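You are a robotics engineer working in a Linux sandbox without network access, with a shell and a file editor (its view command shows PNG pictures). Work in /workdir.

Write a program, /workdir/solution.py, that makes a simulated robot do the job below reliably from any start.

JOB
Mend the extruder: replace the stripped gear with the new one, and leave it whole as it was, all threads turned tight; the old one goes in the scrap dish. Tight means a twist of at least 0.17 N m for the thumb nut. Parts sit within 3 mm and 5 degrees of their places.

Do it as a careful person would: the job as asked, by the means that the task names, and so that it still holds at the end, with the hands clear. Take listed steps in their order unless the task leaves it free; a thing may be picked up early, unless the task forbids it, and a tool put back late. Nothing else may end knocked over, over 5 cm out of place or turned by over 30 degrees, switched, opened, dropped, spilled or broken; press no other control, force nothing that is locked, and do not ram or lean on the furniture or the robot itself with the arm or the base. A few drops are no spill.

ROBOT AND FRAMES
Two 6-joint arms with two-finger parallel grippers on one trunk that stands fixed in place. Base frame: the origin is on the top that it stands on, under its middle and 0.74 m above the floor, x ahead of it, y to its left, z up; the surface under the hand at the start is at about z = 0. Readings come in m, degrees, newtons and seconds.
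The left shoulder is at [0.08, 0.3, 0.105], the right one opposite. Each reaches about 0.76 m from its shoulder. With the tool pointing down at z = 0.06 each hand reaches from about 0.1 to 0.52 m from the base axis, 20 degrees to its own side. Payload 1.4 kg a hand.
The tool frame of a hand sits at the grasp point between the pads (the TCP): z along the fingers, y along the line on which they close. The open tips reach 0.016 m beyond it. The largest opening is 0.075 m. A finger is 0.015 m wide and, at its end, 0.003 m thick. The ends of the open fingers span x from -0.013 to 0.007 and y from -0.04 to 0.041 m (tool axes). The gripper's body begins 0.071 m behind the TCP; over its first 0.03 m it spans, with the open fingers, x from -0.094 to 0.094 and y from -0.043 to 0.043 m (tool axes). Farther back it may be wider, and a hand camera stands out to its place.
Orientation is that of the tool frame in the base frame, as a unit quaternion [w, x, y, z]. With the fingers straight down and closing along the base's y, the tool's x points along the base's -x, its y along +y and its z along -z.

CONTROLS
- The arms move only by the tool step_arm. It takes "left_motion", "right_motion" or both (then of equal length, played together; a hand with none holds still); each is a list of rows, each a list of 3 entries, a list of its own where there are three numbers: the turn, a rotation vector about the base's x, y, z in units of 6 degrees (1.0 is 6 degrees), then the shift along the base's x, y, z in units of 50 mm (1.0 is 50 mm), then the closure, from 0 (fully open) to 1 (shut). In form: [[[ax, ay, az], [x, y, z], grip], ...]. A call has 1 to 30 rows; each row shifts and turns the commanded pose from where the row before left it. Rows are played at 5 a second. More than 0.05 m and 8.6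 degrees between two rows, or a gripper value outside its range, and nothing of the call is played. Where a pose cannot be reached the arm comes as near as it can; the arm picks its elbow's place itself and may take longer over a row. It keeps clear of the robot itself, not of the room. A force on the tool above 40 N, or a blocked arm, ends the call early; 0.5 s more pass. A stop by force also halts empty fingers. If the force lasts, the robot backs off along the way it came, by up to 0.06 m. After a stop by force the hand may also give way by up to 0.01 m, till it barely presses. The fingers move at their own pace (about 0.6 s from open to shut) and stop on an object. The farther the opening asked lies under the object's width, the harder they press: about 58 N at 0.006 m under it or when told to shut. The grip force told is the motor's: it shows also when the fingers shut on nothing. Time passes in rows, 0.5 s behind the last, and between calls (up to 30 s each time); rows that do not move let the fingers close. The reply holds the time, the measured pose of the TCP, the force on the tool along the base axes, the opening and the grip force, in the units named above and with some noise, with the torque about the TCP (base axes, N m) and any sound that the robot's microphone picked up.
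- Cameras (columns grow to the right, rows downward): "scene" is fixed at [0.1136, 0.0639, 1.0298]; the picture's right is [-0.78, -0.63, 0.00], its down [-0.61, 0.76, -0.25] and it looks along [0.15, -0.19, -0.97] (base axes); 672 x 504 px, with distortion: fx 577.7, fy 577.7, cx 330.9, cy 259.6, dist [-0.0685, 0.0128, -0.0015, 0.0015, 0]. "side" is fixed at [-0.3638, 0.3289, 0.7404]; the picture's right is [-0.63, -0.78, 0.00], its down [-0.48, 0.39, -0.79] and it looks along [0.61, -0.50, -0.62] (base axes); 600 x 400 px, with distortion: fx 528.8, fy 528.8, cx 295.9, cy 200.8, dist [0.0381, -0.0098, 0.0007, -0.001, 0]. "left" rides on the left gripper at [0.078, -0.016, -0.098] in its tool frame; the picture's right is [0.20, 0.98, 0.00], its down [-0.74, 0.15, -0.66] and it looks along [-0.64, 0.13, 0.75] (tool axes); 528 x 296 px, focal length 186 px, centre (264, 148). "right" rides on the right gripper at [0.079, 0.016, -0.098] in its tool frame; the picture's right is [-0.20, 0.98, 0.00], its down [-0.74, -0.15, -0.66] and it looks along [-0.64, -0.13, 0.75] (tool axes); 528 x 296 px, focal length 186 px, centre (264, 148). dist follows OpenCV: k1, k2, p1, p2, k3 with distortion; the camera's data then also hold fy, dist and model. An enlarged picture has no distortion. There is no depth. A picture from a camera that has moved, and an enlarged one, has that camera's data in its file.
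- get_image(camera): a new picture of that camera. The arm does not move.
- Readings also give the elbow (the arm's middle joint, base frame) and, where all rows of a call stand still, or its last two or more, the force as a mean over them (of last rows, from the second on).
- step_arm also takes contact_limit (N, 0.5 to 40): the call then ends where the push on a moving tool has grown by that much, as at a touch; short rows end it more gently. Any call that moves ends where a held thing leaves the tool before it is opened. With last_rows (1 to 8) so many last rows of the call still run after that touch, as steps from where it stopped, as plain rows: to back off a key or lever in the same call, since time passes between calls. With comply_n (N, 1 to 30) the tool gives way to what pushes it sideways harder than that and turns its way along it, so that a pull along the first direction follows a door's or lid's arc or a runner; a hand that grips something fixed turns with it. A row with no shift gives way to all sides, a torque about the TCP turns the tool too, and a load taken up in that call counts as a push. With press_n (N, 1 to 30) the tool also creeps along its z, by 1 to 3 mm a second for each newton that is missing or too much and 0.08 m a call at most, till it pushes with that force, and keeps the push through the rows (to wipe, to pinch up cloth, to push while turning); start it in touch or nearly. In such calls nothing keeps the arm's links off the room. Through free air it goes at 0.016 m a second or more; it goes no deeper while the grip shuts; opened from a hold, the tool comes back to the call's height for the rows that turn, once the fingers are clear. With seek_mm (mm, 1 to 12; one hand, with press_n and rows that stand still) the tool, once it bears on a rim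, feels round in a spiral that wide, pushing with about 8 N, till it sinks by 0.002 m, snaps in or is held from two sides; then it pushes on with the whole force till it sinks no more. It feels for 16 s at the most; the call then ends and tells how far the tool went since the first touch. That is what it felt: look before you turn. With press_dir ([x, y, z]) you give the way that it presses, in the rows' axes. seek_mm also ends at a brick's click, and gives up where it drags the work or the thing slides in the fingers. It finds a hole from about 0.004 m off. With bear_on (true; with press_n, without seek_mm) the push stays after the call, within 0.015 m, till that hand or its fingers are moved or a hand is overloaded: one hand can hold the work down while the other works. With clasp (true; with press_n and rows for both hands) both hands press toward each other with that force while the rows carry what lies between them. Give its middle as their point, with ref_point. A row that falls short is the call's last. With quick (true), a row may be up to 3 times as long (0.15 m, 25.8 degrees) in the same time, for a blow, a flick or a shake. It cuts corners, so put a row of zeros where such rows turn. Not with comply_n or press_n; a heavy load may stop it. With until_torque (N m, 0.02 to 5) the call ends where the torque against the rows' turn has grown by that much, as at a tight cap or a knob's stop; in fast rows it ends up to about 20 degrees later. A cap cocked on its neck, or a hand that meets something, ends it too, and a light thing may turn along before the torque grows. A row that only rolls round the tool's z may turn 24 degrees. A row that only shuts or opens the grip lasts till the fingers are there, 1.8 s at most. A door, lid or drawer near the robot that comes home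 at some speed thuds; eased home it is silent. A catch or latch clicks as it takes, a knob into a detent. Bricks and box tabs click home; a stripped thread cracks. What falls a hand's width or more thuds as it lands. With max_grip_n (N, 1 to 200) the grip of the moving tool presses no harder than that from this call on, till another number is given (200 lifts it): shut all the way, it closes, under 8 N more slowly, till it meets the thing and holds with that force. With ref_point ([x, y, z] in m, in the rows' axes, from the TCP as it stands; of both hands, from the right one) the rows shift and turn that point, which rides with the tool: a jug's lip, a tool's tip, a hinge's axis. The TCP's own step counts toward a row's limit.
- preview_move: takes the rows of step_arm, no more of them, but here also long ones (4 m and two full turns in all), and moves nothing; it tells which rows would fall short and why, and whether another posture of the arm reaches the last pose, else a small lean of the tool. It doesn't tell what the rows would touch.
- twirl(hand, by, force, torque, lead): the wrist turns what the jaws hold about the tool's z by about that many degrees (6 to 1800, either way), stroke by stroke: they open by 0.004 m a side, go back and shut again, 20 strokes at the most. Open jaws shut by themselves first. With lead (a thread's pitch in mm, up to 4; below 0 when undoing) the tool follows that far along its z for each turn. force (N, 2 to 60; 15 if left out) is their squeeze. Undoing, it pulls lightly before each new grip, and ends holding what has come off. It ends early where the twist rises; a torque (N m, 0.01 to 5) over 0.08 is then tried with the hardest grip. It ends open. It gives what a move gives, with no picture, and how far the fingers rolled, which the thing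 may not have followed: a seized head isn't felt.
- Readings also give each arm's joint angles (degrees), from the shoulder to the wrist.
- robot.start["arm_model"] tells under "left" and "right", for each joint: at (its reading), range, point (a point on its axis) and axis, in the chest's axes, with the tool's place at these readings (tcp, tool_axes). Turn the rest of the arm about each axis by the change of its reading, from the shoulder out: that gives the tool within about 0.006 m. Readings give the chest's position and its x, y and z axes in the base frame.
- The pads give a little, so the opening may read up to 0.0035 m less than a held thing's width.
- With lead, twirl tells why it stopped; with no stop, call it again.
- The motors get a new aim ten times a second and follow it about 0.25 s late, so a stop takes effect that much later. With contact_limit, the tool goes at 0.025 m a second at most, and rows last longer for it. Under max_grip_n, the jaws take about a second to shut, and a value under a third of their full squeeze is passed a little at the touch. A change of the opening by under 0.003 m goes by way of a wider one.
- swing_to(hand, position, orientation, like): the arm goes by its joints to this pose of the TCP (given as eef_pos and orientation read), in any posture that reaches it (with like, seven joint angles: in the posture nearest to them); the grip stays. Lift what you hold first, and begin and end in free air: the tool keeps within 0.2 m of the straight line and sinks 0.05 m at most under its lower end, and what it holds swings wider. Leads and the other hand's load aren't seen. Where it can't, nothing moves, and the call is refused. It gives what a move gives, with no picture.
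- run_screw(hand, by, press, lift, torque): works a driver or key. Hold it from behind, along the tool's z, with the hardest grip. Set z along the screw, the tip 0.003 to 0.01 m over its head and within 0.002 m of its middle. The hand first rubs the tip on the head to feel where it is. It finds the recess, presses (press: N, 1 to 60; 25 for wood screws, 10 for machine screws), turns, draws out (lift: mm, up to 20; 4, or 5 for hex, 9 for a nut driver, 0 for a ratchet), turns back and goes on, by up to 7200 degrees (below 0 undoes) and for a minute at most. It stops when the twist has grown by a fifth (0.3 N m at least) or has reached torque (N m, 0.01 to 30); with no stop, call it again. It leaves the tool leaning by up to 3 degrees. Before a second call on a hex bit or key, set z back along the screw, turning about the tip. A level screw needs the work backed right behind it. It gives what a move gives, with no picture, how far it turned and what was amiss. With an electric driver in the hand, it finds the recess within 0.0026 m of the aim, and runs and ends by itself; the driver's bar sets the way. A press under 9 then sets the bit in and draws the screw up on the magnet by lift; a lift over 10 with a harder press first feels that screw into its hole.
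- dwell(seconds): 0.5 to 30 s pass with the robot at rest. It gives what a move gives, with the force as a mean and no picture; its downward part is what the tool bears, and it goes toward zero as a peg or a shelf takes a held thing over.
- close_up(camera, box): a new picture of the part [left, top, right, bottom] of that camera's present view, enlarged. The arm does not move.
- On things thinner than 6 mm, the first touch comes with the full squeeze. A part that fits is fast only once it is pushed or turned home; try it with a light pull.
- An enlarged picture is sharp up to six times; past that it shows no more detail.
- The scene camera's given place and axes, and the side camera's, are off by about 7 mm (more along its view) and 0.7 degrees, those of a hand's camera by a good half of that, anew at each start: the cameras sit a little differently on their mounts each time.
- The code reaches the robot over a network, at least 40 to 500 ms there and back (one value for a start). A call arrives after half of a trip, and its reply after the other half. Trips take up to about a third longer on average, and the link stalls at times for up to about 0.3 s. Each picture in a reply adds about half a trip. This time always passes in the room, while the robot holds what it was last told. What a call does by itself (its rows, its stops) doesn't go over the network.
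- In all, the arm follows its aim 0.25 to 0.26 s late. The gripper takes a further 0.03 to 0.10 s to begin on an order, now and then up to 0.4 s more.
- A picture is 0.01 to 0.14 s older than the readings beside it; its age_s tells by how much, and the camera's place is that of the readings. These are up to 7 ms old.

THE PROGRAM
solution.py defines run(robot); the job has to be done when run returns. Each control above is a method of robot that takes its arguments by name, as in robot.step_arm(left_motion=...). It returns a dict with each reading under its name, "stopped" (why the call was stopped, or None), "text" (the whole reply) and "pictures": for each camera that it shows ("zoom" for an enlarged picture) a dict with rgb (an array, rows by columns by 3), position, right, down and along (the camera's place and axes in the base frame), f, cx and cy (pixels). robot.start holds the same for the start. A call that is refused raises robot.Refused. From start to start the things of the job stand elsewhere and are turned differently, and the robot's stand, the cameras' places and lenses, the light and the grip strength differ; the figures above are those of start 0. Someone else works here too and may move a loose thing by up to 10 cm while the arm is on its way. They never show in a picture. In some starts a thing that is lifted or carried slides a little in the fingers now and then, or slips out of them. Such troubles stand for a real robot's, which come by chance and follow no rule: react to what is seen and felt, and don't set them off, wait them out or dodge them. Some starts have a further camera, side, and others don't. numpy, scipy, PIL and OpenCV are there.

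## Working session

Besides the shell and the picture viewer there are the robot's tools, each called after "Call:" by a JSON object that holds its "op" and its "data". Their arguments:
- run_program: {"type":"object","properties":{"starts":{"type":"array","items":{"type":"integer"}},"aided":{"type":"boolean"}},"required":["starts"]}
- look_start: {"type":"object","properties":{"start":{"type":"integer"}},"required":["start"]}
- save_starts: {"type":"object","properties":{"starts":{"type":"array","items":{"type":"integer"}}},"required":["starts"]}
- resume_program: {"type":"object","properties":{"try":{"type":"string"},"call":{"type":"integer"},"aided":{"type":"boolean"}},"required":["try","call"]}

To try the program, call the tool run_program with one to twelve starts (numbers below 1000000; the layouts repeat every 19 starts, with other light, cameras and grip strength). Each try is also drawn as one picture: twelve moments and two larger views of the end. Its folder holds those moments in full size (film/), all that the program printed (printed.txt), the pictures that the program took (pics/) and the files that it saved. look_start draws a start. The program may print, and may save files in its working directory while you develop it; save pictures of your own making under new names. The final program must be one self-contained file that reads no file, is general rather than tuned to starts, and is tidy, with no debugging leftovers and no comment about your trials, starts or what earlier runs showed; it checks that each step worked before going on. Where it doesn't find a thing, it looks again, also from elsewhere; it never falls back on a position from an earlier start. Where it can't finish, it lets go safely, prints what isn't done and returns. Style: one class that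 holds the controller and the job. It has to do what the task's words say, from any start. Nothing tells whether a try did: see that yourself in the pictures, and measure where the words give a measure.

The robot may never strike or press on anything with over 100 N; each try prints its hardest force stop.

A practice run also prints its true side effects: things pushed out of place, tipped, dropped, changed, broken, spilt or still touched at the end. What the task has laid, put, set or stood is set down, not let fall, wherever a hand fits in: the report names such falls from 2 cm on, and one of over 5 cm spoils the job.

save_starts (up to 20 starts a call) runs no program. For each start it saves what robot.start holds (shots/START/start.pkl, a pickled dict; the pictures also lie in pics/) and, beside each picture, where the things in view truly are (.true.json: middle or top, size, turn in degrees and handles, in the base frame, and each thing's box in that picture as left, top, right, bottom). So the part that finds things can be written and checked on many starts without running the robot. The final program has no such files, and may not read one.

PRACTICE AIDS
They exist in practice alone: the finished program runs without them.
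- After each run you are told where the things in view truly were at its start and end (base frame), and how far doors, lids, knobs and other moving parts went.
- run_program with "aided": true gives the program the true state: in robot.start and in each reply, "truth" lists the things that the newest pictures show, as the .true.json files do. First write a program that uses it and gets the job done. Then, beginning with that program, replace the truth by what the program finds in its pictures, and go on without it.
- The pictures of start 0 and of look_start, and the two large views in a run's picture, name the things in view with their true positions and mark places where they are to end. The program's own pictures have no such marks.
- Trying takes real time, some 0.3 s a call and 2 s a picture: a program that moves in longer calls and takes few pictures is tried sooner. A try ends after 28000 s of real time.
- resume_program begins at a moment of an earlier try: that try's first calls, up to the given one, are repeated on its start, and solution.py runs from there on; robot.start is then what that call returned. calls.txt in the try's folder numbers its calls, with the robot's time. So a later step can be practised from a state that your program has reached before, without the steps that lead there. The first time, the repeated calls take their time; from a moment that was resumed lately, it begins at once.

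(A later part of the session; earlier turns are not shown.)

```bash
cd /workdir/dev; cat src/45_find.py src/50_plan.py
```

```text
    # Finding things by their colours

    def scene_picture(self, around=None):
        """The scene camera's picture without distortion, enlarged around a point if one is given."""
        whole = self.robot.start["pictures"]["scene"]
        size = np.array(whole["rgb"].shape[1::-1])
        box = np.r_[0, 0, size]
        if around is not None:
            middle = np.clip(pixels(whole, apply(inverse(camera_pose(whole)), around)), size / 8, size * 7 / 8)
            box = np.r_[middle - size / 8, middle + size / 8]
        picture = self.robot.close_up(camera="scene", box=box.round().astype(int).tolist())["pictures"]["zoom"]
        return dict(picture, pose=camera_pose(picture), gains=self.gains["scene"])

    def bodies(self, without=None):
        """The corners of the convex bodies that are known to stand on the table."""
        shapes = [(self.dish.pose, DISH_WALLS)] * (without is not self.dish)
        if self.extruder is not None:
            shapes.append((self.extruder, FRAME + INSIDE))
            shapes += [(self.where(part), part.solids) for part in self.parts if part is not without]
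        bodies = [apply(where, corners(solid)) for where, solids in shapes if where is not None for solid in solids]
        if self.easel is not None:
            bodies.append(apply(self.easel, [(x, *side) for x in (-EASEL_HALF, EASEL_HALF) for side in EASEL]))
        return bodies

    def locate(self, picture, mask, ground, inside, around, allowed):
        """Search for the level pose at which a pattern fits a mask best, with `ground` about it.
        `allowed` tells which rows of x, y and heading may be. Returns the pose and its score."""
        rows, columns = np.nonzero(mask > 0.5)
        if len(rows) < 20:
            return None, 0.0
        pick = self.random.integers(len(rows), size=20000)
        rays = np.c_[columns[pick] + 0.5 - picture["cx"], rows[pick] + 0.5 - picture["cy"],
                     np.full(len(pick), picture["f"])] @ picture["pose"][:3, :3].T
        eye, view = picture["pose"][:3, 3], inverse(picture["pose"])
        rays = rays[rays[:, 2] < 0]
        draws = np.c_[eye[:2] + rays[:, :2] * (inside[:, 2].mean() - eye[2]) / rays[:, 2:],
                      self.random.uniform(-np.pi, np.pi, len(rays))]
        draws = draws[allowed(draws)][:5000]
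        if not len(draws):
            return None, 0.0
        layers = cv2.copyMakeBorder(cv2.GaussianBlur(np.dstack([mask, ground]), (0, 0), 0.8), 1, 1, 1, 1,
                                    cv2.BORDER_CONSTANT, value=(0, 0))
        x, y, z = np.vstack([inside, around]).T
        size = np.abs(inside[:, :2]).max()
        for width in (0.25, 0.12, 0.06, 0.03, 0.015, 0):
            cos, sin = np.cos(draws[:, 2:]), np.sin(draws[:, 2:])
            points = np.stack(np.broadcast_arrays(draws[:, :1] + cos * x - sin * y,
                                                  draws[:, 1:2] + sin * x + cos * y, z), -1)
            seen = sample(layers, pixels(picture, apply(view, points)) + 1)
            (colour, bare), (spill, floor) = seen[:, :len(inside)].mean(1).T, seen[:, len(inside):].mean(1).T
            unseen = np.maximum(1 - colour - bare, 0)
            score = (colour + 0.35 * unseen) * (1 - spill) * (0.6 + 0.4 * floor) * allowed(draws)
            best = draws[np.argsort(-score)[:50]]
            draws = np.vstack([best, np.repeat(best, 20, 0) + self.random.normal(0, width, (20 * len(best), 3))
                               * (size, size, 1)])
        return pose(turn([0, 0, best[0, 2]]), (*best[0, :2], 0)), score.max()

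    @staticmethod
    def before_robot(draws):
        return (draws[:, 0] > -0.02) & (draws[:, 0] < 0.62) & (np.abs(draws[:, 1]) < 0.6)

    @staticmethod
    def unhidden(picture, mask, bodies):
        """A mask without the places at which some bodies show."""
        mask = mask.copy()
        for body in bodies:
            seen = apply(inverse(picture["pose"]), body)
            if seen[:, 2].max() > 0.01:
                cv2.fillConvexPoly(mask, cv2.convexHull(np.clip(pixels(picture, seen), -2e4, 2e4).astype(np.int32)), 0)
        return mask

    def arm_bodies(self):
        """The corners of convex bodies that enclose the arms as they stand."""
        bodies, ball = [], corners(Solid(0, 0, 0.055, None, -0.04, 0.06))
        for arm in self.arms:
            tool = self.tool(arm)
            joints = arm.points[0], self.state[arm.name + "_elbow"], apply(tool, (-0.044, 0, -0.24))
            bodies += [np.vstack([ball + a, ball + b]) for a, b in zip(joints, joints[1:])]
            bodies.append(apply(tool, self.hand_points(self.width(arm))))
        return bodies

    @staticmethod
    def on_table(picture, seen_as):
        """The level pose on the table that looks most like a pose in a camera's frame."""
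        seen, eye = picture["pose"] @ seen_as, picture["pose"][:3, 3]
        return pose(about_z(heading(seen)), eye + (seen[:3, 3] - eye) * eye[2] / (eye[2] - seen[2, 3]))

    def find_extruder(self, picture):
        """Find the extruder in a picture of the scene. Its colours suggest places, and its outline decides."""
        masks = colours(picture)
        cover = np.maximum(masks["warm"], masks["teal"])
        self.extruder, best = None, 0.68
        for _ in range(6):
            where, score = self.locate(picture, cover, 1 - masks["white"],
                                       *(apply(self.cover.seat, points) for points in self.cover.pattern),
                                       self.before_robot)
            if score < 0.3 or best > 0.8:
                break
            close = self.scene_picture(apply(where, (0, 0, 0.06)))
            view, teal = inverse(close["pose"]), colours(close)["teal"]
            knob = apply(self.knob.seat, self.knob.pattern[0])
            where = max((where, where @ turned(180)),
                        key=lambda each: sample(teal, pixels(close, apply(view @ each, knob))[None]).mean())
            found = self.fit(close, self.extruder_shape(), view @ where, spread([0.003, 0.003, 0.008], [0.7, 0.7, 2]))
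            if found.share > best:
                best, self.extruder = found.share, self.on_table(close, found.pose)
            cover = self.unhidden(picture, cover, [apply(where @ self.cover.seat, points_of(COVER.solids))])

    def find_easel(self, picture):
        """Find the leaflet's easel in a picture of the scene. The colours suggest a place for each way
        in which it may face the robot, and the outline of its sheet decides."""
        def allowed(draws):
            distance = np.hypot(*draws[:, :2].T)
            askew = (np.degrees(draws[:, 2] - np.arctan2(-draws[:, 0], draws[:, 1])) + 180) % 360 - 180
            return (draws[:, 0] > 0.1) & (distance > 0.3) & (distance < 0.8) & (np.abs(askew - facing) < 15)

        self.easel, best = None, 0.8
        masks, known, view = colours(picture), self.arm_bodies() + self.bodies(), inverse(picture["pose"])
        paper = self.unhidden(picture, np.maximum(masks["white"], 0.7 * (1 - masks["table"])), known)
        table = self.unhidden(picture, masks["table"], known)
        screens = [faces(apply(view, body)) for body in self.arm_bodies()]
        sheet = pose(turn([np.radians(SHEET_SLOPE), 0, 0]), SHEET_MIDDLE)
        for facing in (0, 20, -20, 40, -40, 60, -60):
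            if best > 0.95:
                break
            where, score = self.locate(picture, paper, table, *easel_pattern(), allowed)
            if score < 0.3:
                continue
            doubt = doubt_about(where[:3, 3], spread([0.02, 0.02, 0.005], [0.5, 0.5, 3]), where @ sheet, COVER)
            found = self.fit(picture, [SHEET], view @ where @ sheet, doubt, screens)
            if found.share > best:
                best, self.easel = found.share, self.on_table(picture, found.pose @ inverse(sheet))

    def floor_at(self, position):
        """The height of what a thing stands on there."""
        if self.dish.pose is None:
            return 0.0
        x, y, _ = np.abs(apply(inverse(self.dish.pose), position))
        return DISH_FLOOR if x < DISH.a and y < DISH.b else 0.0

    def spot(self, picture, thing):
        """Look for a loose thing in a picture, and note where it lies. Returns whether it shows.
        It is taken to have stayed in its place unless the ground shows there, or it shows close by."""
        masks = colours(picture)
        mask = self.unhidden(picture, masks[thing.colour], self.bodies(without=thing))
        ground = masks["table"] if thing is self.dish else np.maximum(masks["table"], masks["red"])
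        before, bare = thing.pose, 1.0
        if before is not None:
            places = pixels(picture, apply(inverse(picture["pose"]) @ before, thing.pattern[0]))
            colour, bare = (sample(np.dstack([mask, ground]), places[None])[0].T * in_picture(picture, places)).mean(1)
            if bare < 0.1:
                return colour > 0.3

        def allowed(draws):
            near = True if before is None else np.hypot(*(draws[:, :2] - before[:2, 3]).T) < 0.16
            return self.before_robot(draws) & near

        where, score = self.locate(picture, mask, ground, *thing.pattern, allowed)
        if score < 0.55:
            if bare > 0.6:
                thing.pose = None
            return False
        if thing is not self.dish:
            where = shift(z=self.floor_at(where[:3, 3])) @ where
        change = (heading(where) - thing.heading + 90) % 180 - 90 if thing.kind in (None, COVER) else 0
        if before is None or np.linalg.norm(where[:2, 3] - before[:2, 3]) > 0.008 or abs(change) > 8:
            self.note_lying(thing, thing.heading + change, where[:3, 3])
        return True

    @staticmethod
    def note_lying(thing, yaw, position):
        thing.heading, thing.pose = yaw, pose(about_z(yaw), position)

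    def look_round(self):
        """Note where the table is bare, and which of the things that lie about have been moved."""
        picture = self.scene_picture()
        self.bare = np.maximum(self.bare, colours(picture)["table"])
        lying = [thing for thing in (self.dish, *self.parts) if thing.pose is not None]
        for thing in lying:
            self.spot(picture, thing)
        for thing in lying:
            if thing.pose is None:
                self.find(thing)

    def find(self, thing):
        """Look for a thing whose place is not known, from more and more places."""
        for arm in self.arms:
            if not arm.resting and self.spot(self.hand_picture(arm), thing):
                return
        if self.spot(self.scene_picture(), thing):
            return
        for arm in self.arms:
            self.go_to_rest(arm)
        if self.spot(self.scene_picture(), thing):
            return
        for arm in (self.worker, self.other(self.worker)):
            for radius, inward, roll in ((0.22, -25, 0), (0.22, 20, 0), (0.22, 65, 0), (0.3, 75, 60), (0.36, 45, -70),
                                         (0.36, 45, 0), (0.36, 45, 80), (0.3, 15, 70)):
                side = -np.sign(arm.points[0, 1])
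                view = self.leaning(arm, self.near_foot(arm, side * inward, 0.16, side * roll, radius))
                if view is not None and self.clearance(arm, view, self.obstacles(arm)) > 0.025:
                    self.travel(arm, view)
                    if self.spot(self.hand_picture(arm), thing) or self.spot(self.scene_picture(), thing):
                        return
        raise Trouble(f"the {thing.name} is nowhere to be seen")

    # Keeping clear

    def obstacles(self, arm, without=None):
        """The faces of all that a hand keeps clear of: the things, the trunk, the arms'
        feet with their plates, and the other hand at rest."""
        robot = [Solid(0, 0, 0.06, None, 0, 0.06), Solid(0, 0, 0.05, None, 0, 1)]
        for x, y, _ in (each.points[0] for each in self.arms):
            robot += [Solid(x, y, 0.08, None, 0, 0.4), Solid(x, y, 0.04, 0.105, 0, 0.025)]
        other = apply(self.other(arm).rest, corners(Solid(0, 0, 0.105, 0.09, -0.3, 0.025)))
        own = [apply(shift(*arm.errors[6:8]), body) for body in (*map(corners, robot), other)]
        return [faces(body) for body in (*self.bodies(without), *own)]

    def hand_points(self, opening):
        finger = self.finger_skin + (0, opening / 2, 0)
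        return np.vstack([finger, finger * (1, -1, 1), self.hand_skin])

    def clearance(self, arm, tool, obstacles):
        """How far the hand, as it is now and with what it holds, would be from any obstacle."""
        points = self.hand_points(max(arm.opening, self.width(arm)))
        if arm.holds:
            points = np.vstack([points, *(apply(arm.holds.in_hand, solid_skin(solid)) for solid in arm.holds.solids)])
        return gaps(obstacles, apply(tool, points)).min()

    def working_room(self, tool, part, obstacles):
        """The clearance of a hand opened round a part. The fingertips, which the camera
        guides, need less of it than the rest."""
        points = self.hand_points(girth(part) + 0.016)
        return (gaps(obstacles, apply(tool, points)) * np.interp(points[:, 2], (-0.01, 0.016), (1, 4))).min()

    def above(self, arm, tool, least=0.02):
        """The lowest pose over a given one from which the hand can move freely."""
        obstacles = self.obstacles(arm)
        raised = [shift(z=height) @ tool for height in np.arange(least, 0.2 - tool[2, 3], 0.005)] or [tool]
        rooms = np.minimum([self.clearance(arm, each, obstacles) for each in raised], 0.014)
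        goal = self.leaning(arm, raised[np.argmax(rooms > rooms.max() - 0.001)])
        if goal is None:
            raise Trouble(f"the {arm.name} hand does not get over {tool[:3, 3].round(3)}")
        return goal

    def ways(self, arm, goal):
        """Ways to a pose as lists of joint readings: the low and direct ones first, then those
        by a place near the arm's foot, at which the hand may do all its rolling."""
        ends = self.aim(arm), goal
        last = self.joints_for(arm, goal, 0.5)
        if last is None:
            raise Trouble(f"the {arm.name} hand does not reach {goal[:3, 3].round(3)}")
        middle, aside = np.mean([self.bearing(arm, end[:3, 3]) for end in ends]), self.bearing(arm, arm.rest[:3, 3])
        for hub in (None, middle, (middle + aside) / 2, aside):
            for height in (0.06, 0.10, 0.135, 0.16, 0.19):
                vias = [shift(z=max(height - end[2, 3], 0)) @ end for end in ends]
                if hub is not None:
                    vias.insert(1, self.near_foot(arm, hub, max(height, 0.11), radius=0.22))
                vias = [self.leaning(arm, via) for via in vias]
                if all(via is not None for via in vias):
                    first, *between, over = (self.joints_for(arm, via) for via in vias)
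                    yield [first, *between, over, last]
                    for angles in between:
                        yield [first, np.r_[angles[:5], first[5]], np.r_[angles[:5], over[5]], over, last]
        yield [last]

    def travel(self, arm, goal):
        """Go to a pose through free air, with the other hand out of the way."""
        self.go_to_rest(self.other(arm))
        self.go_round(arm, goal)

    def clear_way(self, arm, goal):
        """The first way to a pose that keeps well clear of everything, else the best there is."""
        obstacles = self.obstacles(arm)
        wanted = 0.013 if arm.calibrated else 0.025
        ends = [self.clearance(arm, end, obstacles) for end in (self.aim(arm), goal)]
        best = np.inf, None, None
        for way in self.ways(arm, goal):
            stations = [a + (b - a) * k for a, b in zip([arm.aim, *way], way)
                        for k in np.linspace(0, 1, int(np.abs(b - a).max() / 0.04) + 2)[1:]]
            rooms = np.array([self.clearance(arm, self.tool_at(arm, angles), obstacles) for angles in stations])
            lack = (np.maximum(wanted - rooms, 0) ** 2).sum()
            if lack < best[0]:
                best = lack, way, rooms.min()
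            if rooms.min() > min(wanted, *ends) - 0.001 and np.sum(rooms < wanted) < 8:
                best = lack, way, rooms.min()
                break
        if best[2] < min(0.004, ends[0] - 0.002):
            raise Trouble(f"no clear way leads the {arm.name} hand to {goal[:3, 3].round(3)}")
        return best[1]

    def gets_over(self, arm, tool):
        try:
            self.clear_way(arm, self.above(arm, tool))
        except Trouble:
            return False
        return True

    def go_round(self, arm, goal):
        self.follow(arm, self.clear_way(arm, goal))
        arm.free_push += np.clip(self.push(arm), -3, 3)

    def go_to_rest(self, arm):
        if not arm.resting:
            self.go_round(arm, self.raised(arm, arm.rest, 0))
            arm.resting = True

    # Choosing grips and places

    @staticmethod
    def grips_on(part, lean=0, behind=0.0):
        """A part's poses in a hand that grips it some way behind its middle, with the fingers leaning forward."""
        contact = -behind, 0, part.kind.grip - PAD[2] + 0.005 * abs(np.sin(np.radians(lean)))
        tool = pointing_down(contact, 0, lean) @ shift(*-PAD)
        return [inverse(turned(roll) @ tool) for roll in part.kind.rolls or (0,)]

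    @staticmethod
    def trunk_gap(arm, spots):
        """How near to the trunk's axis an arm passes when it reaches for each of some spots."""
        foot = arm.points[0, :2]
        return np.linalg.norm(foot + (spots - foot) * np.linspace(0, 1, 20)[:, None, None], axis=2).min(0)

    def merit(self, arm, part, tool, obstacles, lift, least):
        """How good a pose is for a hand round a part: the more room and the less roll, the better.
        It is -inf unless the hand has the `least` room, and can lift the part from there."""
        roll = (heading(tool) - self.bearing(arm, tool[:3, 3]) + 180) % 360 - 180
        if abs(roll) > 135 or self.trunk_gap(arm, tool[:2, 3]) < 0.085:
            return -np.inf
        if any(self.joints_for(arm, shift(z=z) @ tool, 3) is None for z in (lift, 0)):
            return -np.inf
        room = self.working_room(tool, part, obstacles)
        return min(room, 0.02) - 0.006 * (roll / 100) ** 2 if room > least else -np.inf

    def best_tool(self, arm, part, where, grips, lift=0.02, least=0.005):
        """The best pose for a hand that holds a part at a place with one of some grips, or None.
        A part whose heading does not matter may be turned there."""
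        obstacles = self.obstacles(arm, part)
        tools = [where @ turned(yaw) @ inverse(grip) for grip in grips
                 for yaw in ((0,) if part.kind.rolls else range(0, 360, 10))]
        merits = [self.merit(arm, part, tool, obstacles, lift, least) for tool in tools]
        return tools[np.argmax(merits)] if max(merits) > -np.inf else None

    def choose_lean(self, part):
        """Note how far the fingers have to lean for the working hand to lift a part off its pin."""
        top = apply(self.extruder @ part.seat, (0, 0, part.kind.grip + part.kind.pin + 0.012))
        tools = {lean: pointing_down(top, self.bearing(self.worker, top), lean) for lean in (0, 4, 8, 12)}
        part.lean = next((lean for lean in tools if self.joints_for(self.worker, tools[lean], 3) is not None), 16)

    def seat_pose(self, part, grips):
        """The working tool's pose when it holds a part on its seat, or None if it cannot."""
        return self.best_tool(self.worker, part, self.extruder @ part.seat, grips, lift=part.kind.pin + 0.005)

    def dish_pose(self, arm, part, in_hand):
        """The tool's pose when it holds a part on the floor of the dish, or None if it cannot."""
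        if self.dish.pose is None:
            self.find(self.dish)
        for x, y in ((0, 0), (0.018, 0), (-0.018, 0), (0, 0.01), (0, -0.01)):
            tool = self.best_tool(arm, part, self.dish.pose @ shift(x, y, DISH_FLOOR), [in_hand], 0.035, 0.01)
            if tool is not None:
                return tool
        return None

    def useful_grips(self, arm, part):
        """The grips with which a hand can bring a part to where it has to go."""
        if part is self.old_gear:
            grips = [grip for lean in (0, 12, 24, -15) for grip in self.grips_on(part, lean)]
            return [grip for grip in grips if self.dish_pose(arm, part, grip) is not None]
        self.choose_lean(part)
        grips = self.grips_on(part, part.lean, BEHIND * (part.kind is COVER))
        tool = self.seat_pose(part, grips) if arm is self.worker else None
        return [] if tool is None else [inverse(tool) @ self.extruder @ part.seat]

    def choose_grip(self, part, useful):
        """An arm and its tool's pose for picking a part up, and whether that is one of some useful grips.
        Other grips are tried next, and then all of them with less room."""
        offsets = (0, 0.03, -0.03) if part.kind is COVER else (0,)
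        others = [(arm, self.grips_on(part, lean, behind))
                  for lean in (0, 15, -15, 30, -30, 42) for behind in offsets for arm in self.arms]
        for least in (0.008, 0.002):
            for number, (arm, grips) in enumerate(useful + others):
                tool = self.best_tool(arm, part, part.pose, grips, least=least)
                if tool is not None and self.gets_over(arm, tool):
                    return arm, tool, number < len(useful)
        raise Trouble(f"no hand gets at the {part.name}")

    def free_places(self, part, arms):
        """Poses for a part on bare table that some arms get to without passing close by the
        trunk: the roomy ones near the extruder and the arms first."""
        obstacles = self.obstacles(self.worker, part)
        if self.kept_free is not None and part is not self.cover:
            obstacles.append(faces(apply(self.kept_free, corners(Solid(0, 0, 0.07, 0.035, 0, 0.02)))))
        spots = np.stack(np.meshgrid(np.arange(0.06, 0.48, 0.02), np.arange(-0.48, 0.49, 0.02)), -1).reshape(-1, 2)
        for arm in arms:
            radius = np.linalg.norm(spots - arm.points[0, :2], axis=1)
            spots = spots[(radius > 0.18) & (radius < 0.44) & (self.trunk_gap(arm, spots) > 0.115)]
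        places = [pose(about_z(yaw), (*spot, 0)) for spot in spots
                  for yaw in (range(0, 180, 30) if part.kind is COVER else (0,))]
        points = np.array([apply(place, np.vstack(part.pattern) * (1, 1, 0)) for place in places])
        bare = sample(self.bare, pixels(self.overview, apply(inverse(self.overview["pose"]), points))).mean(1) > 0.97
        merits = {}
        for i in np.flatnonzero(bare):
            room, spot = gaps(obstacles, points[i] + (0, 0, 0.004)).min(), places[i][:2, 3]
            if room > 0.005:
                reach = max(0.3, *(np.linalg.norm(spot - arm.points[0, :2]) for arm in arms))
                free = min(0.23, np.linalg.norm(spot) + 0.04,
                           *(np.linalg.norm(spot - arm.points[0, :2]) for arm in self.arms))
                merits[i] = (min(room, 0.05) + 0.3 * (free - reach)
                             - 0.05 * np.linalg.norm(spot - self.extruder[:2, 3]))
        return [places[i] for i in sorted(merits, key=merits.get, reverse=True)]

    def parking_pose(self, arm, part, in_hand, taker):
        """The tool's pose for setting a part down where a hand, `taker`, can take it up well."""
        obstacles, takers_obstacles = self.obstacles(arm, part), self.obstacles(taker, part)
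        grips, places = self.useful_grips(taker, part), self.free_places(part, (arm, taker))
        for wanted in (0.017, 0.01, -np.inf):
            for place in places[:150]:
                turns = [place @ turned(yaw) for yaw in range(0, 360, 180 if part.kind is COVER else 20)]
                giving = [self.merit(arm, part, where @ inverse(in_hand), obstacles, 0.03, 0.008) for where in turns]
                for grip in grips if max(giving) > wanted else ():
                    taking = [self.merit(taker, part, where @ inverse(grip), takers_obstacles, 0.04, 0.008)
                              for where in turns]
                    both = np.minimum(giving, taking if part.kind.rolls else max(taking))
                    if both.max() > wanted:
                        return turns[both.argmax()] @ inverse(in_hand)
        raise Trouble(f"there is no free place for the {part.name}")

    def righting_grip(self, part):
        """An arm, and its tool's pose, for taking a fallen part by its rim in such a way that
        it can then be set down as nearly upright as may be."""
        rim, options = part.solids[0], []
        middle = apply(part.pose, (0, 0, (rim.z0 + rim.z1) / 2))
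        middle[2] = max(middle[2], self.floor_at(middle) + 0.0105)
        for arm in self.arms:
            obstacles = self.obstacles(arm, part)
            for yaw in part.heading + np.arange(0, 360, 20 if tilt(part.pose) < 5 else 180):
                for lean in np.linspace(*LEANS, 6):
                    tool = pointing_down(middle, yaw, lean) @ shift(*-PAD)
                    cost = abs(excess_lean(inverse(tool) @ part.pose)) + 10 * (not arm.calibrated)
                    options.append((cost - 500 * self.merit(arm, part, tool, obstacles, 0.03, 0.008), arm, tool))
        for cost, arm, tool in sorted(options, key=lambda option: option[0]):
            if cost < np.inf and self.gets_over(arm, tool):
                return arm, tool
        raise Trouble(f"no hand gets at the fallen {part.name}")

    def round_nut(self, nut, yaw, height):
        """The tool's pose at a heading round a nut that is some height over its seat."""
        return pointing_down(apply(self.extruder @ nut.seat, (0, 0, NUT.grip + height)), yaw, nut.lean)

    def swing(self, arm, nut):
        """The least and the greatest heading between which a hand can turn a nut."""
        obstacles = self.obstacles(arm, nut)

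        def reached(yaw, height):
            return self.joints_for(arm, self.round_nut(nut, yaw, height), 1.5 if height else 3.5) is not None

        runs = [[]]
        for yaw in self.bearing(arm, (self.extruder @ nut.seat)[:3, 3]) + np.arange(-120, 121, 10):
            if reached(yaw, 0) and reached(yaw, THREAD) and self.working_room(
                    self.round_nut(nut, yaw, 0), nut, obstacles) > 0.008:
                runs[-1].append(yaw)
            else:
                runs.append([])
        for run in runs:
            while run and not reached(run[-1], NUT.pin + 0.007):
                run.pop()
        run = max(runs, key=len)
        if len(run) < 4:
            raise Trouble(f"there is no room to turn the {nut.name}")
        while len(run) > 19 and reached(run[-2], NUT.pin + 0.007):
            run = run[1:-1]
        return run[-18:][0], run[-1]
```

```bash
cd /workdir/dev; cat src/60_handle.py src/70_job.py src/90_run.py
```

```text
    # Taking hold and letting go

    def calibrate(self, arm):
        """Learn where a hand's camera sits, and the arm's errors from three views of the extruder."""
        self.go_to_rest(self.other(arm))
        obstacles, side = self.obstacles(arm), np.sign(arm.points[0, 1])
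        arm.opening = FULL_OPENING
        for outward, roll in ((15, 0), (30, 0), (0, 0), (30, 40), (15, -40), (-20, 0), (45, 0), (-40, 0), (15, 70)):
            view = self.leaning(arm, self.near_foot(arm, side * outward, 0.16, side * roll))
            if view is not None and self.clearance(arm, view, obstacles) > 0.02:
                self.go_round(arm, view)
                if self.find_fingertips(arm):
                    break
        else:
            raise Trouble(f"the {arm.name} camera does not make out its fingertips")
        ahead, views = self.bearing(arm, self.extruder[:3, 3]), 0
        for roll in (0, 45, -45, 20, -20, 70, -70):
            for back in np.arange(0, 0.2, 0.03):
                position = apply(self.extruder, (0, 0, 0.165)) - about_z(ahead + roll) @ [back, 0, 0]
                view = self.leaning(arm, pointing_down(position, ahead + roll), 16)
                if view is not None and self.clearance(arm, view, obstacles) > 0.028:
                    self.go_round(arm, view)
                    self.sight_extruder(arm)
                    views, arm.calibrated = views + 1, True
                    break
            if views == 3:
                break
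        arm.calibrated = True

    def reach_round(self, arm, part, tool):
        """Bring the open fingers round a part, guided by the camera."""
        def look():
            if not part.mounted:
                self.sight_lying(arm, part)
            else:
                self.sight_extruder(arm)
            return self.where(part) @ on_part

        on_part = inverse(self.where(part)) @ tool
        arm.opening = girth(part) + 0.016
        self.travel(arm, self.above(arm, tool))
        self.settle(arm, self.raised(arm, look(), 0.02), 0.0015)
        for _ in range(2):
            self.settle(arm, look(), 0.001, 0.015 if part.kind is COVER else 0.03)

    def take_hold(self, arm, part):
        """Shut the fingers on a part that is between them."""
        in_hand = inverse(self.tool(arm)) @ self.where(part)
        in_hand[1, 3] = 0
        self.set_opening(arm, 0, rest=2)
        if not -0.004 < self.width(arm) - girth(part) < 0.002:
            self.set_opening(arm, girth(part) + 0.016)
            part.pose = None
            raise Trouble(f"the fingers did not shut on the {part.name}")
        arm.holds, part.in_hand, part.pose, part.mounted = part, in_hand, None, False

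    def let_go(self, arm):
        """Open the fingers round the part that they hold, without pressing on it."""
        part = arm.holds
        self.relax(arm)
        arm.holds = None
        self.set_opening(arm, girth(part) + 0.014)

    def pick_up(self, arm, part, tool):
        if not arm.calibrated:
            self.calibrate(arm)
        self.reach_round(arm, part, tool)
        self.take_hold(arm, part)
        self.rise(arm, 0.02)
        self.sight_held(arm)

    def set_down(self, arm, tool):
        """Stand the held part on the table or in the dish, as upright as the hand can, and let go of it."""
        part = arm.holds
        where = tool @ righted(part.in_hand)
        self.travel(arm, self.above(arm, tool))
        with suppress(Unseen):
            self.sight_held(arm)
            tool = where @ inverse(righted(part.in_hand))
            tool[2, 3] += max(where[2, 3] - apply(tool @ part.in_hand, points_of(part.solids))[:, 2].min(), 0)
            for height, within in ((0.02, 0.004), (0.006, 0.002)):
                self.settle(arm, shift(z=height) @ tool, within)
        if not self.lower(arm, self.tool(arm)[2, 3] - tool[2, 3] + 0.015):
            raise Trouble(f"the {part.name} meets nothing to stand on")
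        stands = self.tool(arm) @ part.in_hand
        self.note_lying(part, heading(stands), (*stands[:2, 3], where[2, 3]))
        self.let_go(arm)
        part.fell |= bool(part.kind.rests) and abs(excess_lean(part.in_hand)) > 5
        self.rise(arm, 0.03)
        if part.fell:
            part.pose = None
            self.find(part)
        else:
            self.sight_lying(arm, part)

    def park(self, arm, taker):
        self.look_round()
        self.set_down(arm, self.parking_pose(arm, arm.holds, righted(arm.holds.in_hand), taker))

    def stand_up(self, arm, part, tool, taker):
        """Look at a fallen part from over a pose, and turn it toward upright as far as one regrip does."""
        if not arm.calibrated:
            self.calibrate(arm)
        arm.opening = FULL_OPENING
        self.travel(arm, self.above(arm, tool, least=0.035))
        self.spot(self.hand_picture(arm), part)
        if part.pose is not None:
            self.sight_fallen(arm, part)
            if part.fell:
                arm, tool = self.righting_grip(part)
                self.pick_up(arm, part, tool)
                self.park(arm, taker)

    def fetch(self, part, takers):
        """Get a part into one of some hands, gripped so that this hand can bring it to where it
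        has to go. A part that lies awkwardly is first moved to a better place. Returns that hand's arm."""
        for _ in range(8):
            if part.pose is None:
                self.find(part)
            else:
                self.look_round()
            useful = [(arm, [grip]) for arm in takers for grip in self.useful_grips(arm, part)]
            if not useful:
                raise Trouble(f"no hand gets to the place for the {part.name}")
            arm, tool, final = self.choose_grip(part, useful)
            if part.fell:
                self.stand_up(arm, part, tool, useful[0][0])
                continue
            self.pick_up(arm, part, tool)
            if final:
                return arm
            self.park(arm, useful[0][0])
        raise Trouble(f"the {part.name} cannot be gripped well")

    # Pins and threads

    def draw_off(self, arm, part):
        """Draw the held part up off its pin. Returns False, and stays down, if it holds fast."""
        top = self.tool(arm)[2, 3] + part.kind.pin - part.raised + 0.004
        with suppress(Blocked):
            while -self.push(arm) < (12 if part.kind is NUT else 22) and self.aim(arm)[2, 3] < top + 0.015:
                self.move(arm, shift(z=0.003) @ self.aim(arm), touching=True)
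                if self.tool(arm)[2, 3] > top:
                    arm.aim, part.raised = arm.angles, 0.0
                    return True
        self.lower(arm, 0.015, force=-4)
        return False

    def stroke(self, arm, nut, yaw, opening, height=0.0, **options):
        """Set the fingers to an opening, and then turn the hand about a nut to a heading."""
        arm.opening = opening
        return self.move(arm, self.round_nut(nut, yaw, nut.raised + height), grip_first=True, **options)

    def turn_nut(self, arm, nut, start, end, **options):
        """Turn a nut by one stroke between two headings. Returns whether a torque limit ended it."""
        rise = PITCH * (end - start) / 360
        stopped = self.stroke(arm, nut, end, NUT.width - 0.005, rise - 0.001 * (end < start), roll=0.28, rest=0,
                              touching=True, **options)
        if abs(self.width(arm) - NUT.width) > 0.003:
            raise Trouble(f"the fingers do not hold the {nut.name}")
        nut.raised = np.clip(nut.raised + rise * (not stopped), 0, THREAD)
        return stopped

    def wind_back(self, arm, nut, yaw, look=False):
        """Open the fingers, and turn back round a nut for the next stroke."""
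        self.stroke(arm, nut, yaw, NUT.width + 0.012, roll=0.3, rest=1)
        if look and not self.sight_mounted(arm, nut):
            raise Trouble(f"the {nut.name} does not sit straight on its stud")

    def unscrew(self, arm, nut):
        """Break a nut loose with the hardest grip, undo it, and draw it off its stud."""
        low, high = self.swing(arm, nut)
        self.reach_round(arm, nut, self.round_nut(nut, high - 30, nut.raised))
        self.set_opening(arm, 0, rest=2)
        self.stroke(arm, nut, high, 0, roll=0.07, touching=True)
        for count in range(int(12 * 360 / (high - low))):
            self.wind_back(arm, nut, low, look=count % 4 == 0)
            free = nut.raised > THREAD - 0.0004 or count * (high - low) > 7 * 360
            self.turn_nut(arm, nut, low, high)
            if free:
                self.take_hold(arm, nut)
                if self.draw_off(arm, nut):
                    return
                arm.holds, nut.mounted = None, True
        raise Trouble(f"the {nut.name} does not come off")

    def screw_down(self, arm, nut):
        """Run a nut down its thread and turn it tight, beginning with the fingers round it."""
        low, high = self.swing(arm, nut)
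        for count in range(int(12 * 360 / (high - low))):
            self.wind_back(arm, nut, high, look=count % 4 == 0)
            if self.turn_nut(arm, nut, high, low, until_torque=0.2) or self.twist(arm) > 0.2:
                self.wind_back(arm, nut, high, look=True)
                if self.tighten(arm, nut, high, low):
                    return
        raise Trouble(f"the {nut.name} does not get tight")

    def tighten(self, arm, nut, high, low):
        """Turn a nut in small steps, reading the twist. Returns whether it has got tight."""
        self.settle(arm, self.round_nut(nut, high, nut.raised), 0.001)
        self.set_opening(arm, 0, rest=2)
        yaw, twists = high, [0.0]
        while yaw > max(low, high - (100 if max(twists) > 0.18 else 45)):
            yaw -= 10 if twists[-1] < 0.2 else 5
            self.move(arm, pointing_down(self.aim(arm)[:3, 3], yaw, nut.lean), touching=True)
            first = self.twist(arm)
            self.set_opening(arm, 0)
            twists.append((first + self.twist(arm)) / 2)
            if twists[-1] > 0.25 and nut.raised > SEATED:
                self.relax(arm)
                raise Trouble(f"the {nut.name} jams before it is down")
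            slipping = len(twists) > 5 and min(twists[-5:]) > TIGHT_ENOUGH
            if twists[-1] > TIGHT or slipping:
                print(f"The {nut.name} is tight, at {twists[-1]:.2f} N m on the wrist.")
                return True
        return False

    def line_up(self, arm, part, where):
        """Bring the held part to a pose over its pin, checking with the camera."""
        square = 0.007 if part.kind is COVER else 0.03
        for _ in range(3):
            self.sight_held(arm)
            self.sight_extruder(arm)
            tool = where @ inverse(part.in_hand)
            if self.miss(arm, tool, 0.0006, 1.2 * square) is None:
                return
            self.settle(arm, tool, 0.0005, square)

    def find_pin(self, arm, part, tip):
        """Steer the held part down onto the tip of its pin, against the drift that the joints' friction
        gives it. Where it bears on the tip, it slides there lightly, and at last feels round for it."""
        for _ in range(12):
            x, y, sunk = tip - (self.tool(arm) @ part.in_hand)[:3, 3]
            if sunk > 0.002:
                return
            self.move(arm, shift(0.6 * x, 0.6 * y, -0.0015 * (self.push(arm) < 3)) @ self.aim(arm), touching=True)
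        self.play(arm, [], rest=2, press_n=8, seek_mm=4, press_dir=[0, 0, -1])
        arm.aim = arm.angles

    def sidestep(self, part):
        """The shift that keeps a part clear of the shaft."""
        return shift(*self.extruder[:3, 0] * SIDESTEP * (part.kind is GEAR))

    def held_height(self, arm, part):
        """How far over its seat the held part is."""
        self.relax(arm)
        self.sight_held(arm)
        self.sight_extruder(arm)
        return (inverse(self.extruder @ part.seat) @ self.tool(arm) @ part.in_hand)[2, 3]

    def lead_on(self, arm, part, tool):
        """Lead the held part onto its pin, and down as far as it slides."""
        kind = part.kind
        seated = self.extruder @ part.seat
        if not kind.rolls:
            seated = seated @ turned(heading(tool @ part.in_hand) - heading(seated))
        over = shift(z=kind.pin + 0.004) @ seated
        beside = self.sidestep(part) @ shift(z=0.003) @ over
        self.travel(arm, self.above(arm, beside @ inverse(part.in_hand), least=0.005))
        self.sight_held(arm)
        self.sight_extruder(arm)
        self.settle(arm, beside @ inverse(part.in_hand), 0.001)
        for x, y in ((0, 0), (0, 0), (1, 0), (-1, 0), (0, 1), (0, -1)):
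            offset = shift(0.0011 * x, 0.0011 * y)
            self.line_up(arm, part, over @ offset)
            self.find_pin(arm, part, apply(seated @ offset, (0, 0, kind.pin)))
            self.lower(arm, kind.pin + 0.01, force=9 if kind is KNOB else 6)
            height = self.held_height(arm, part)
            for wiggle in (4, -8, 8, -4):
                if not kind.home < height < kind.pin - 0.002:
                    break
                self.lower(arm, height + 0.008, force=10)
                self.move(arm, self.aim(arm) @ turned(wiggle / (8 if kind is COVER else 1)), touching=True)
                self.lower(arm, height + 0.004, force=12)
                height = self.held_height(arm, part)
            if height < kind.home:
                part.raised = float(np.clip(height, 0, THREAD))
                return
            part.raised = min(height, kind.pin)
            if not self.draw_off(arm, part):
                break
        raise Trouble(f"the {part.name} does not go onto its pin")

    # The job

    def survey(self):
        """Draw the arms back, and find the extruder, the dish and the new gear."""
        for arm in self.arms:
            self.go_to_rest(arm)
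        for outward in (None, 30, 45):
            for arm in self.arms if outward else ():
                self.go_round(arm, self.near_foot(arm, outward * np.sign(arm.points[0, 1]), 0.16))
            self.overview = self.scene_picture()
            self.find_extruder(self.overview)
            self.find_easel(self.overview)
            if self.extruder is not None and self.easel is not None:
                break
        if self.extruder is None:
            raise Trouble("the extruder is nowhere to be seen")
        self.worker = min(self.arms, key=lambda arm: np.linalg.norm(self.extruder[:2, 3] - arm.points[0, :2]))
        for thing in (self.dish, self.new_gear):
            if not self.spot(self.overview, thing):
                self.find(thing)
        self.calibrate(self.worker)
        self.bare = colours(self.overview)["table"]
        self.look_round()
        for grip in self.useful_grips(self.worker, self.cover):
            self.kept_free = self.parking_pose(self.worker, self.cover, grip, self.worker) @ grip

    def pull_off(self, part):
        """Get a mounted part off its pin and into the working hand."""
        arm = self.worker
        self.choose_lean(part)
        if part.kind is NUT:
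            self.unscrew(arm, part)
        else:
            tool = self.seat_pose(part, self.grips_on(part, part.lean))
            if tool is None:
                raise Trouble(f"the hand does not get at the {part.name}")
            self.reach_round(arm, part, shift(z=part.raised) @ tool)
            self.take_hold(arm, part)
            if not self.draw_off(arm, part):
                part.mounted = True
                self.let_go(arm)
                raise Trouble(f"the {part.name} holds fast")
            if part.kind is GEAR:
                self.move(arm, self.sidestep(part) @ self.tool(arm))
        self.sight_held(arm)

    def take_off(self, part):
        """Take a part off the extruder, and set it aside."""
        if part.mounted:
            self.pull_off(part)
        for arm in self.arms:
            if arm.holds:
                self.park(arm, self.worker)
        if part.pose is None:
            self.find(part)

    def scrap(self, part):
        """Take a part off the extruder, and stand it in the dish."""
        if part.mounted:
            self.pull_off(part)
        arm = next((arm for arm in self.arms if arm.holds), None)
        self.look_round()
        if arm and self.dish_pose(arm, part, righted(part.in_hand)) is None:
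            self.park(arm, self.other(arm) if self.useful_grips(self.other(arm), part) else arm)
            arm = None
        if arm is None and part.pose is None:
            self.find(part)
        if arm or not self.floor_at(part.pose[:3, 3]):
            arm = arm or self.fetch(part, self.arms)
            self.set_down(arm, self.approach_dish(arm, part))
        if not self.floor_at(part.pose[:3, 3]):
            raise Trouble(f"the {part.name} is not in the dish")

    def approach_dish(self, arm, part):
        """Carry a part over the dish, and see that it is there. Returns the tool's pose for setting the part in."""
        for _ in range(3):
            before, tool = self.dish.pose, self.dish_pose(arm, part, righted(part.in_hand))
            if tool is None:
                break
            self.travel(arm, self.above(arm, tool, least=0.04))
            if not self.spot(self.hand_picture(arm), self.dish):
                self.dish.pose = None
                break
            if np.linalg.norm(difference(self.dish.pose, before)[:2]) < 0.01:
                return tool
        raise Trouble("the dish is not where it was")

    def put_on(self, part):
        """Put a part on its seat; a nut is turned tight."""
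        arm = self.worker
        if part.mounted:
            self.pull_off(part)
        for each in self.arms:
            if each.holds and (each is not arm or part.fell or abs(tilt(part.in_hand) - part.lean) > 6
                               or self.seat_pose(part, [part.in_hand]) is None):
                self.park(each, arm)
        if not arm.holds:
            self.fetch(part, [arm])
        if part.kind is NUT:
            tool = self.round_nut(part, self.swing(arm, part)[1], 0)
        else:
            tool = self.seat_pose(part, [part.in_hand])
        if tool is None:
            raise Trouble(f"the {part.name} is not gripped well")
        self.lead_on(arm, part, tool)
        if part.kind is KNOB:
            self.lower(arm, 0.012, force=13)
        part.mounted = True
        self.let_go(arm)
        if part.kind is NUT:
            self.screw_down(arm, part)
            self.relax(arm)
            self.set_opening(arm, NUT.width + 0.014)
        self.rise(arm, 0.02)
        if not self.sight_mounted(arm, part) or part.raised > SEATED:
            raise Trouble(f"the {part.name} is not down on its seat")
        part.raised = 0.0

    def finish(self):
        """Draw the hands clear, and see that the old gear is still in the dish."""
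        for arm in self.arms:
            self.go_to_rest(arm)
        self.look_round()
        if not self.floor_at(self.old_gear.pose[:3, 3]):
            self.scrap(self.old_gear)
            for arm in self.arms:
                self.go_to_rest(arm)

    def back_off(self, part):
        """After a trouble, get the hands clear, and see whether a lost part has stayed on its pin."""
        for arm in self.arms:
            if arm.resting or self.extruder is None:
                continue
            self.relax(arm)
            if not arm.holds:
                self.set_opening(arm, max(arm.opening, self.width(arm) + 0.012 * (arm.opening < self.width(arm))))
            self.move(arm, self.above(arm, self.tool(arm), least=0.01), pace=0.01)
            lost = part and not (part.mounted or arm.holds or part.pose is not None)
            if lost and arm is self.worker and np.linalg.norm(
                    (inverse(self.extruder @ part.seat) @ self.tool(arm))[:2, 3]) < 0.03:
                part.mounted, part.raised = True, part.kind.home / 2
                part.mounted = self.sight_mounted(arm, part)
                part.fell &= not part.mounted

    def attempt(self, step, *parts):
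        """Do a step of the job, and take it up again where it goes wrong."""
        failure = None
        for _ in range(8):
            try:
                if failure:
                    self.back_off(parts[0] if parts else None)
                return step(*parts)
            except (Trouble, self.robot.Refused) as trouble:
                print(f"Trouble: {trouble}.")
                failure = trouble
        raise Trouble(failure)

    def give_up(self):
        """Set down whatever is held, and draw the hands clear as far as that can be done."""
        for arm in self.arms:
            for step in (lambda: self.back_off(None), lambda: arm.holds and self.park(arm, self.worker),
                         lambda: self.go_to_rest(arm)):
                try:
                    step()
                except (Trouble, self.robot.Refused) as trouble:
                    print(f"Trouble: {trouble}.")

    def run(self):
        steps = [("find the things", self.survey)]
        steps += [(f"take off the {part.name}", self.take_off, part) for part in (self.knob, *self.nuts, self.cover)]
        steps += [("put the stripped gear in the scrap dish", self.scrap, self.old_gear)]
        steps += [(f"put on the {part.name}", self.put_on, part)
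                  for part in (self.new_gear, self.cover, *self.nuts, self.knob)]
        steps += [("draw the hands clear", self.finish)]
        for number, (name, *step) in enumerate(steps):
            try:
                self.attempt(*step)
            except Trouble:
                self.give_up()
                print("Not done: " + "; ".join(step[0] for step in steps[number:]) + ".")
                return
            print(f"Done: {name}.")


def run(robot):
    ExtruderRepair(robot).run()
```

```bash
cd /workdir/dev; sed -n 358,385p src/10_head.py; cat mk.sh; cat full.py; cat ed.py; ls
```

```text
def colours(picture):
    """Masks of the colours that tell the things apart, balanced by the table's green."""
    image = cv2.GaussianBlur(picture["rgb"].astype(np.float32) / 255 * picture["gains"], (0, 0), 0.7)
    red, green, blue = cv2.split(image)
    table = (green > 1.1 * red) & (green > 1.06 * blue) & (green > 0.15) & (red > 0.5 * green)
    if table.mean() > 0.03:
        image *= TABLE_GREEN / np.median(image[table], axis=0)
    hue, strength, light = cv2.split(cv2.cvtColor(image, cv2.COLOR_RGB2HSV))
    masks = {
        "table": (hue > 95) & (hue < 165) & (strength > 0.15) & (strength < 0.5) & (light > 0.12),
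        "white": (strength < 0.15) & (light > 0.42),
        "red": ((hue < 10) | (hue > 335)) & (strength > 0.4) & (light > 0.12),
        "warm": (hue >= 10) & (hue < 85) & (strength > 0.38) & (light > 0.1),
        "teal": (hue > 165) & (hue < 210) & (strength > 0.45) & (light > 0.1),
    }
    return {name: mask.astype(np.float32) for name, mask in masks.items()}


def pattern(solid, hollow=0.0):
    """Points that show a solid's colour in a picture, and points just around it."""
    def ring(grown):
        if solid.b is None:
            rim = corners(solid._replace(a=solid.a + grown))[:12, :2]
        else:
            a, b = solid.a + grown, solid.b + grown
            rim = np.array([(u * a, v * b) for u in np.linspace(-1, 1, 7) for v in np.linspace(-1, 1, 5)
#!/bin/bash
# usage: mk.sh [experiment file]
cd /workdir/dev
if [ -n "$1" ]; then cat src/[1-8]*.py dbg.py "$1" > ../solution.py; else cat src/*.py > ../solution.py; fi
python3 -m py_compile ../solution.py && rm -rf ../__pycache__
def run(robot):
    try: Dev(robot).run()
    except Exception:
        log(traceback.format_exc()); builtins.print(traceback.format_exc()[-600:])
def sub(f,a,b,n=1):
    s=open('/workdir/dev/src/'+f).read()
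    assert s.count(a)==n,(f,a,s.count(a))
    open('/workdir/dev/src/'+f,'w').write(s.replace(a,b))
def rep(f,first,nxt,new):
    s=open('/workdir/dev/src/'+f).read()
    a=s.index(first); b=s.index(nxt,a+1) if nxt else len(s)
    open('/workdir/dev/src/'+f,'w').write(s[:a]+new+s[b:])
H,A,F,S,D,P,N,J='10_head.py 20_arm.py 30_fit.py 40_see.py 45_find.py 50_plan.py 60_handle.py 70_job.py'.split()
__pycache__
around.sh
base.py
ck.py
dbg.py
dry.py
drylib.py
e1.py
e2.py
e3.py
e4.py
e5.py
e6.py
e7.py
ed.py
full.py
kin.py
last.sh
mc1.py
mc2.py
mk.sh
mont.py
off.py
sl.py
src
src_old1
src_old2
src_old3
src_old4
st1.py
t1.py
t10.py
t11.py
t12.py
t13.py
t14.py
t15.py
t16.py
t17.py
t18.py
t19.py
t2.py
t20.py
t3.py
t4.py
t5.py
t6.py
t7.py
t8.py
t9.py
trk.py
v.sh
x30.py
```

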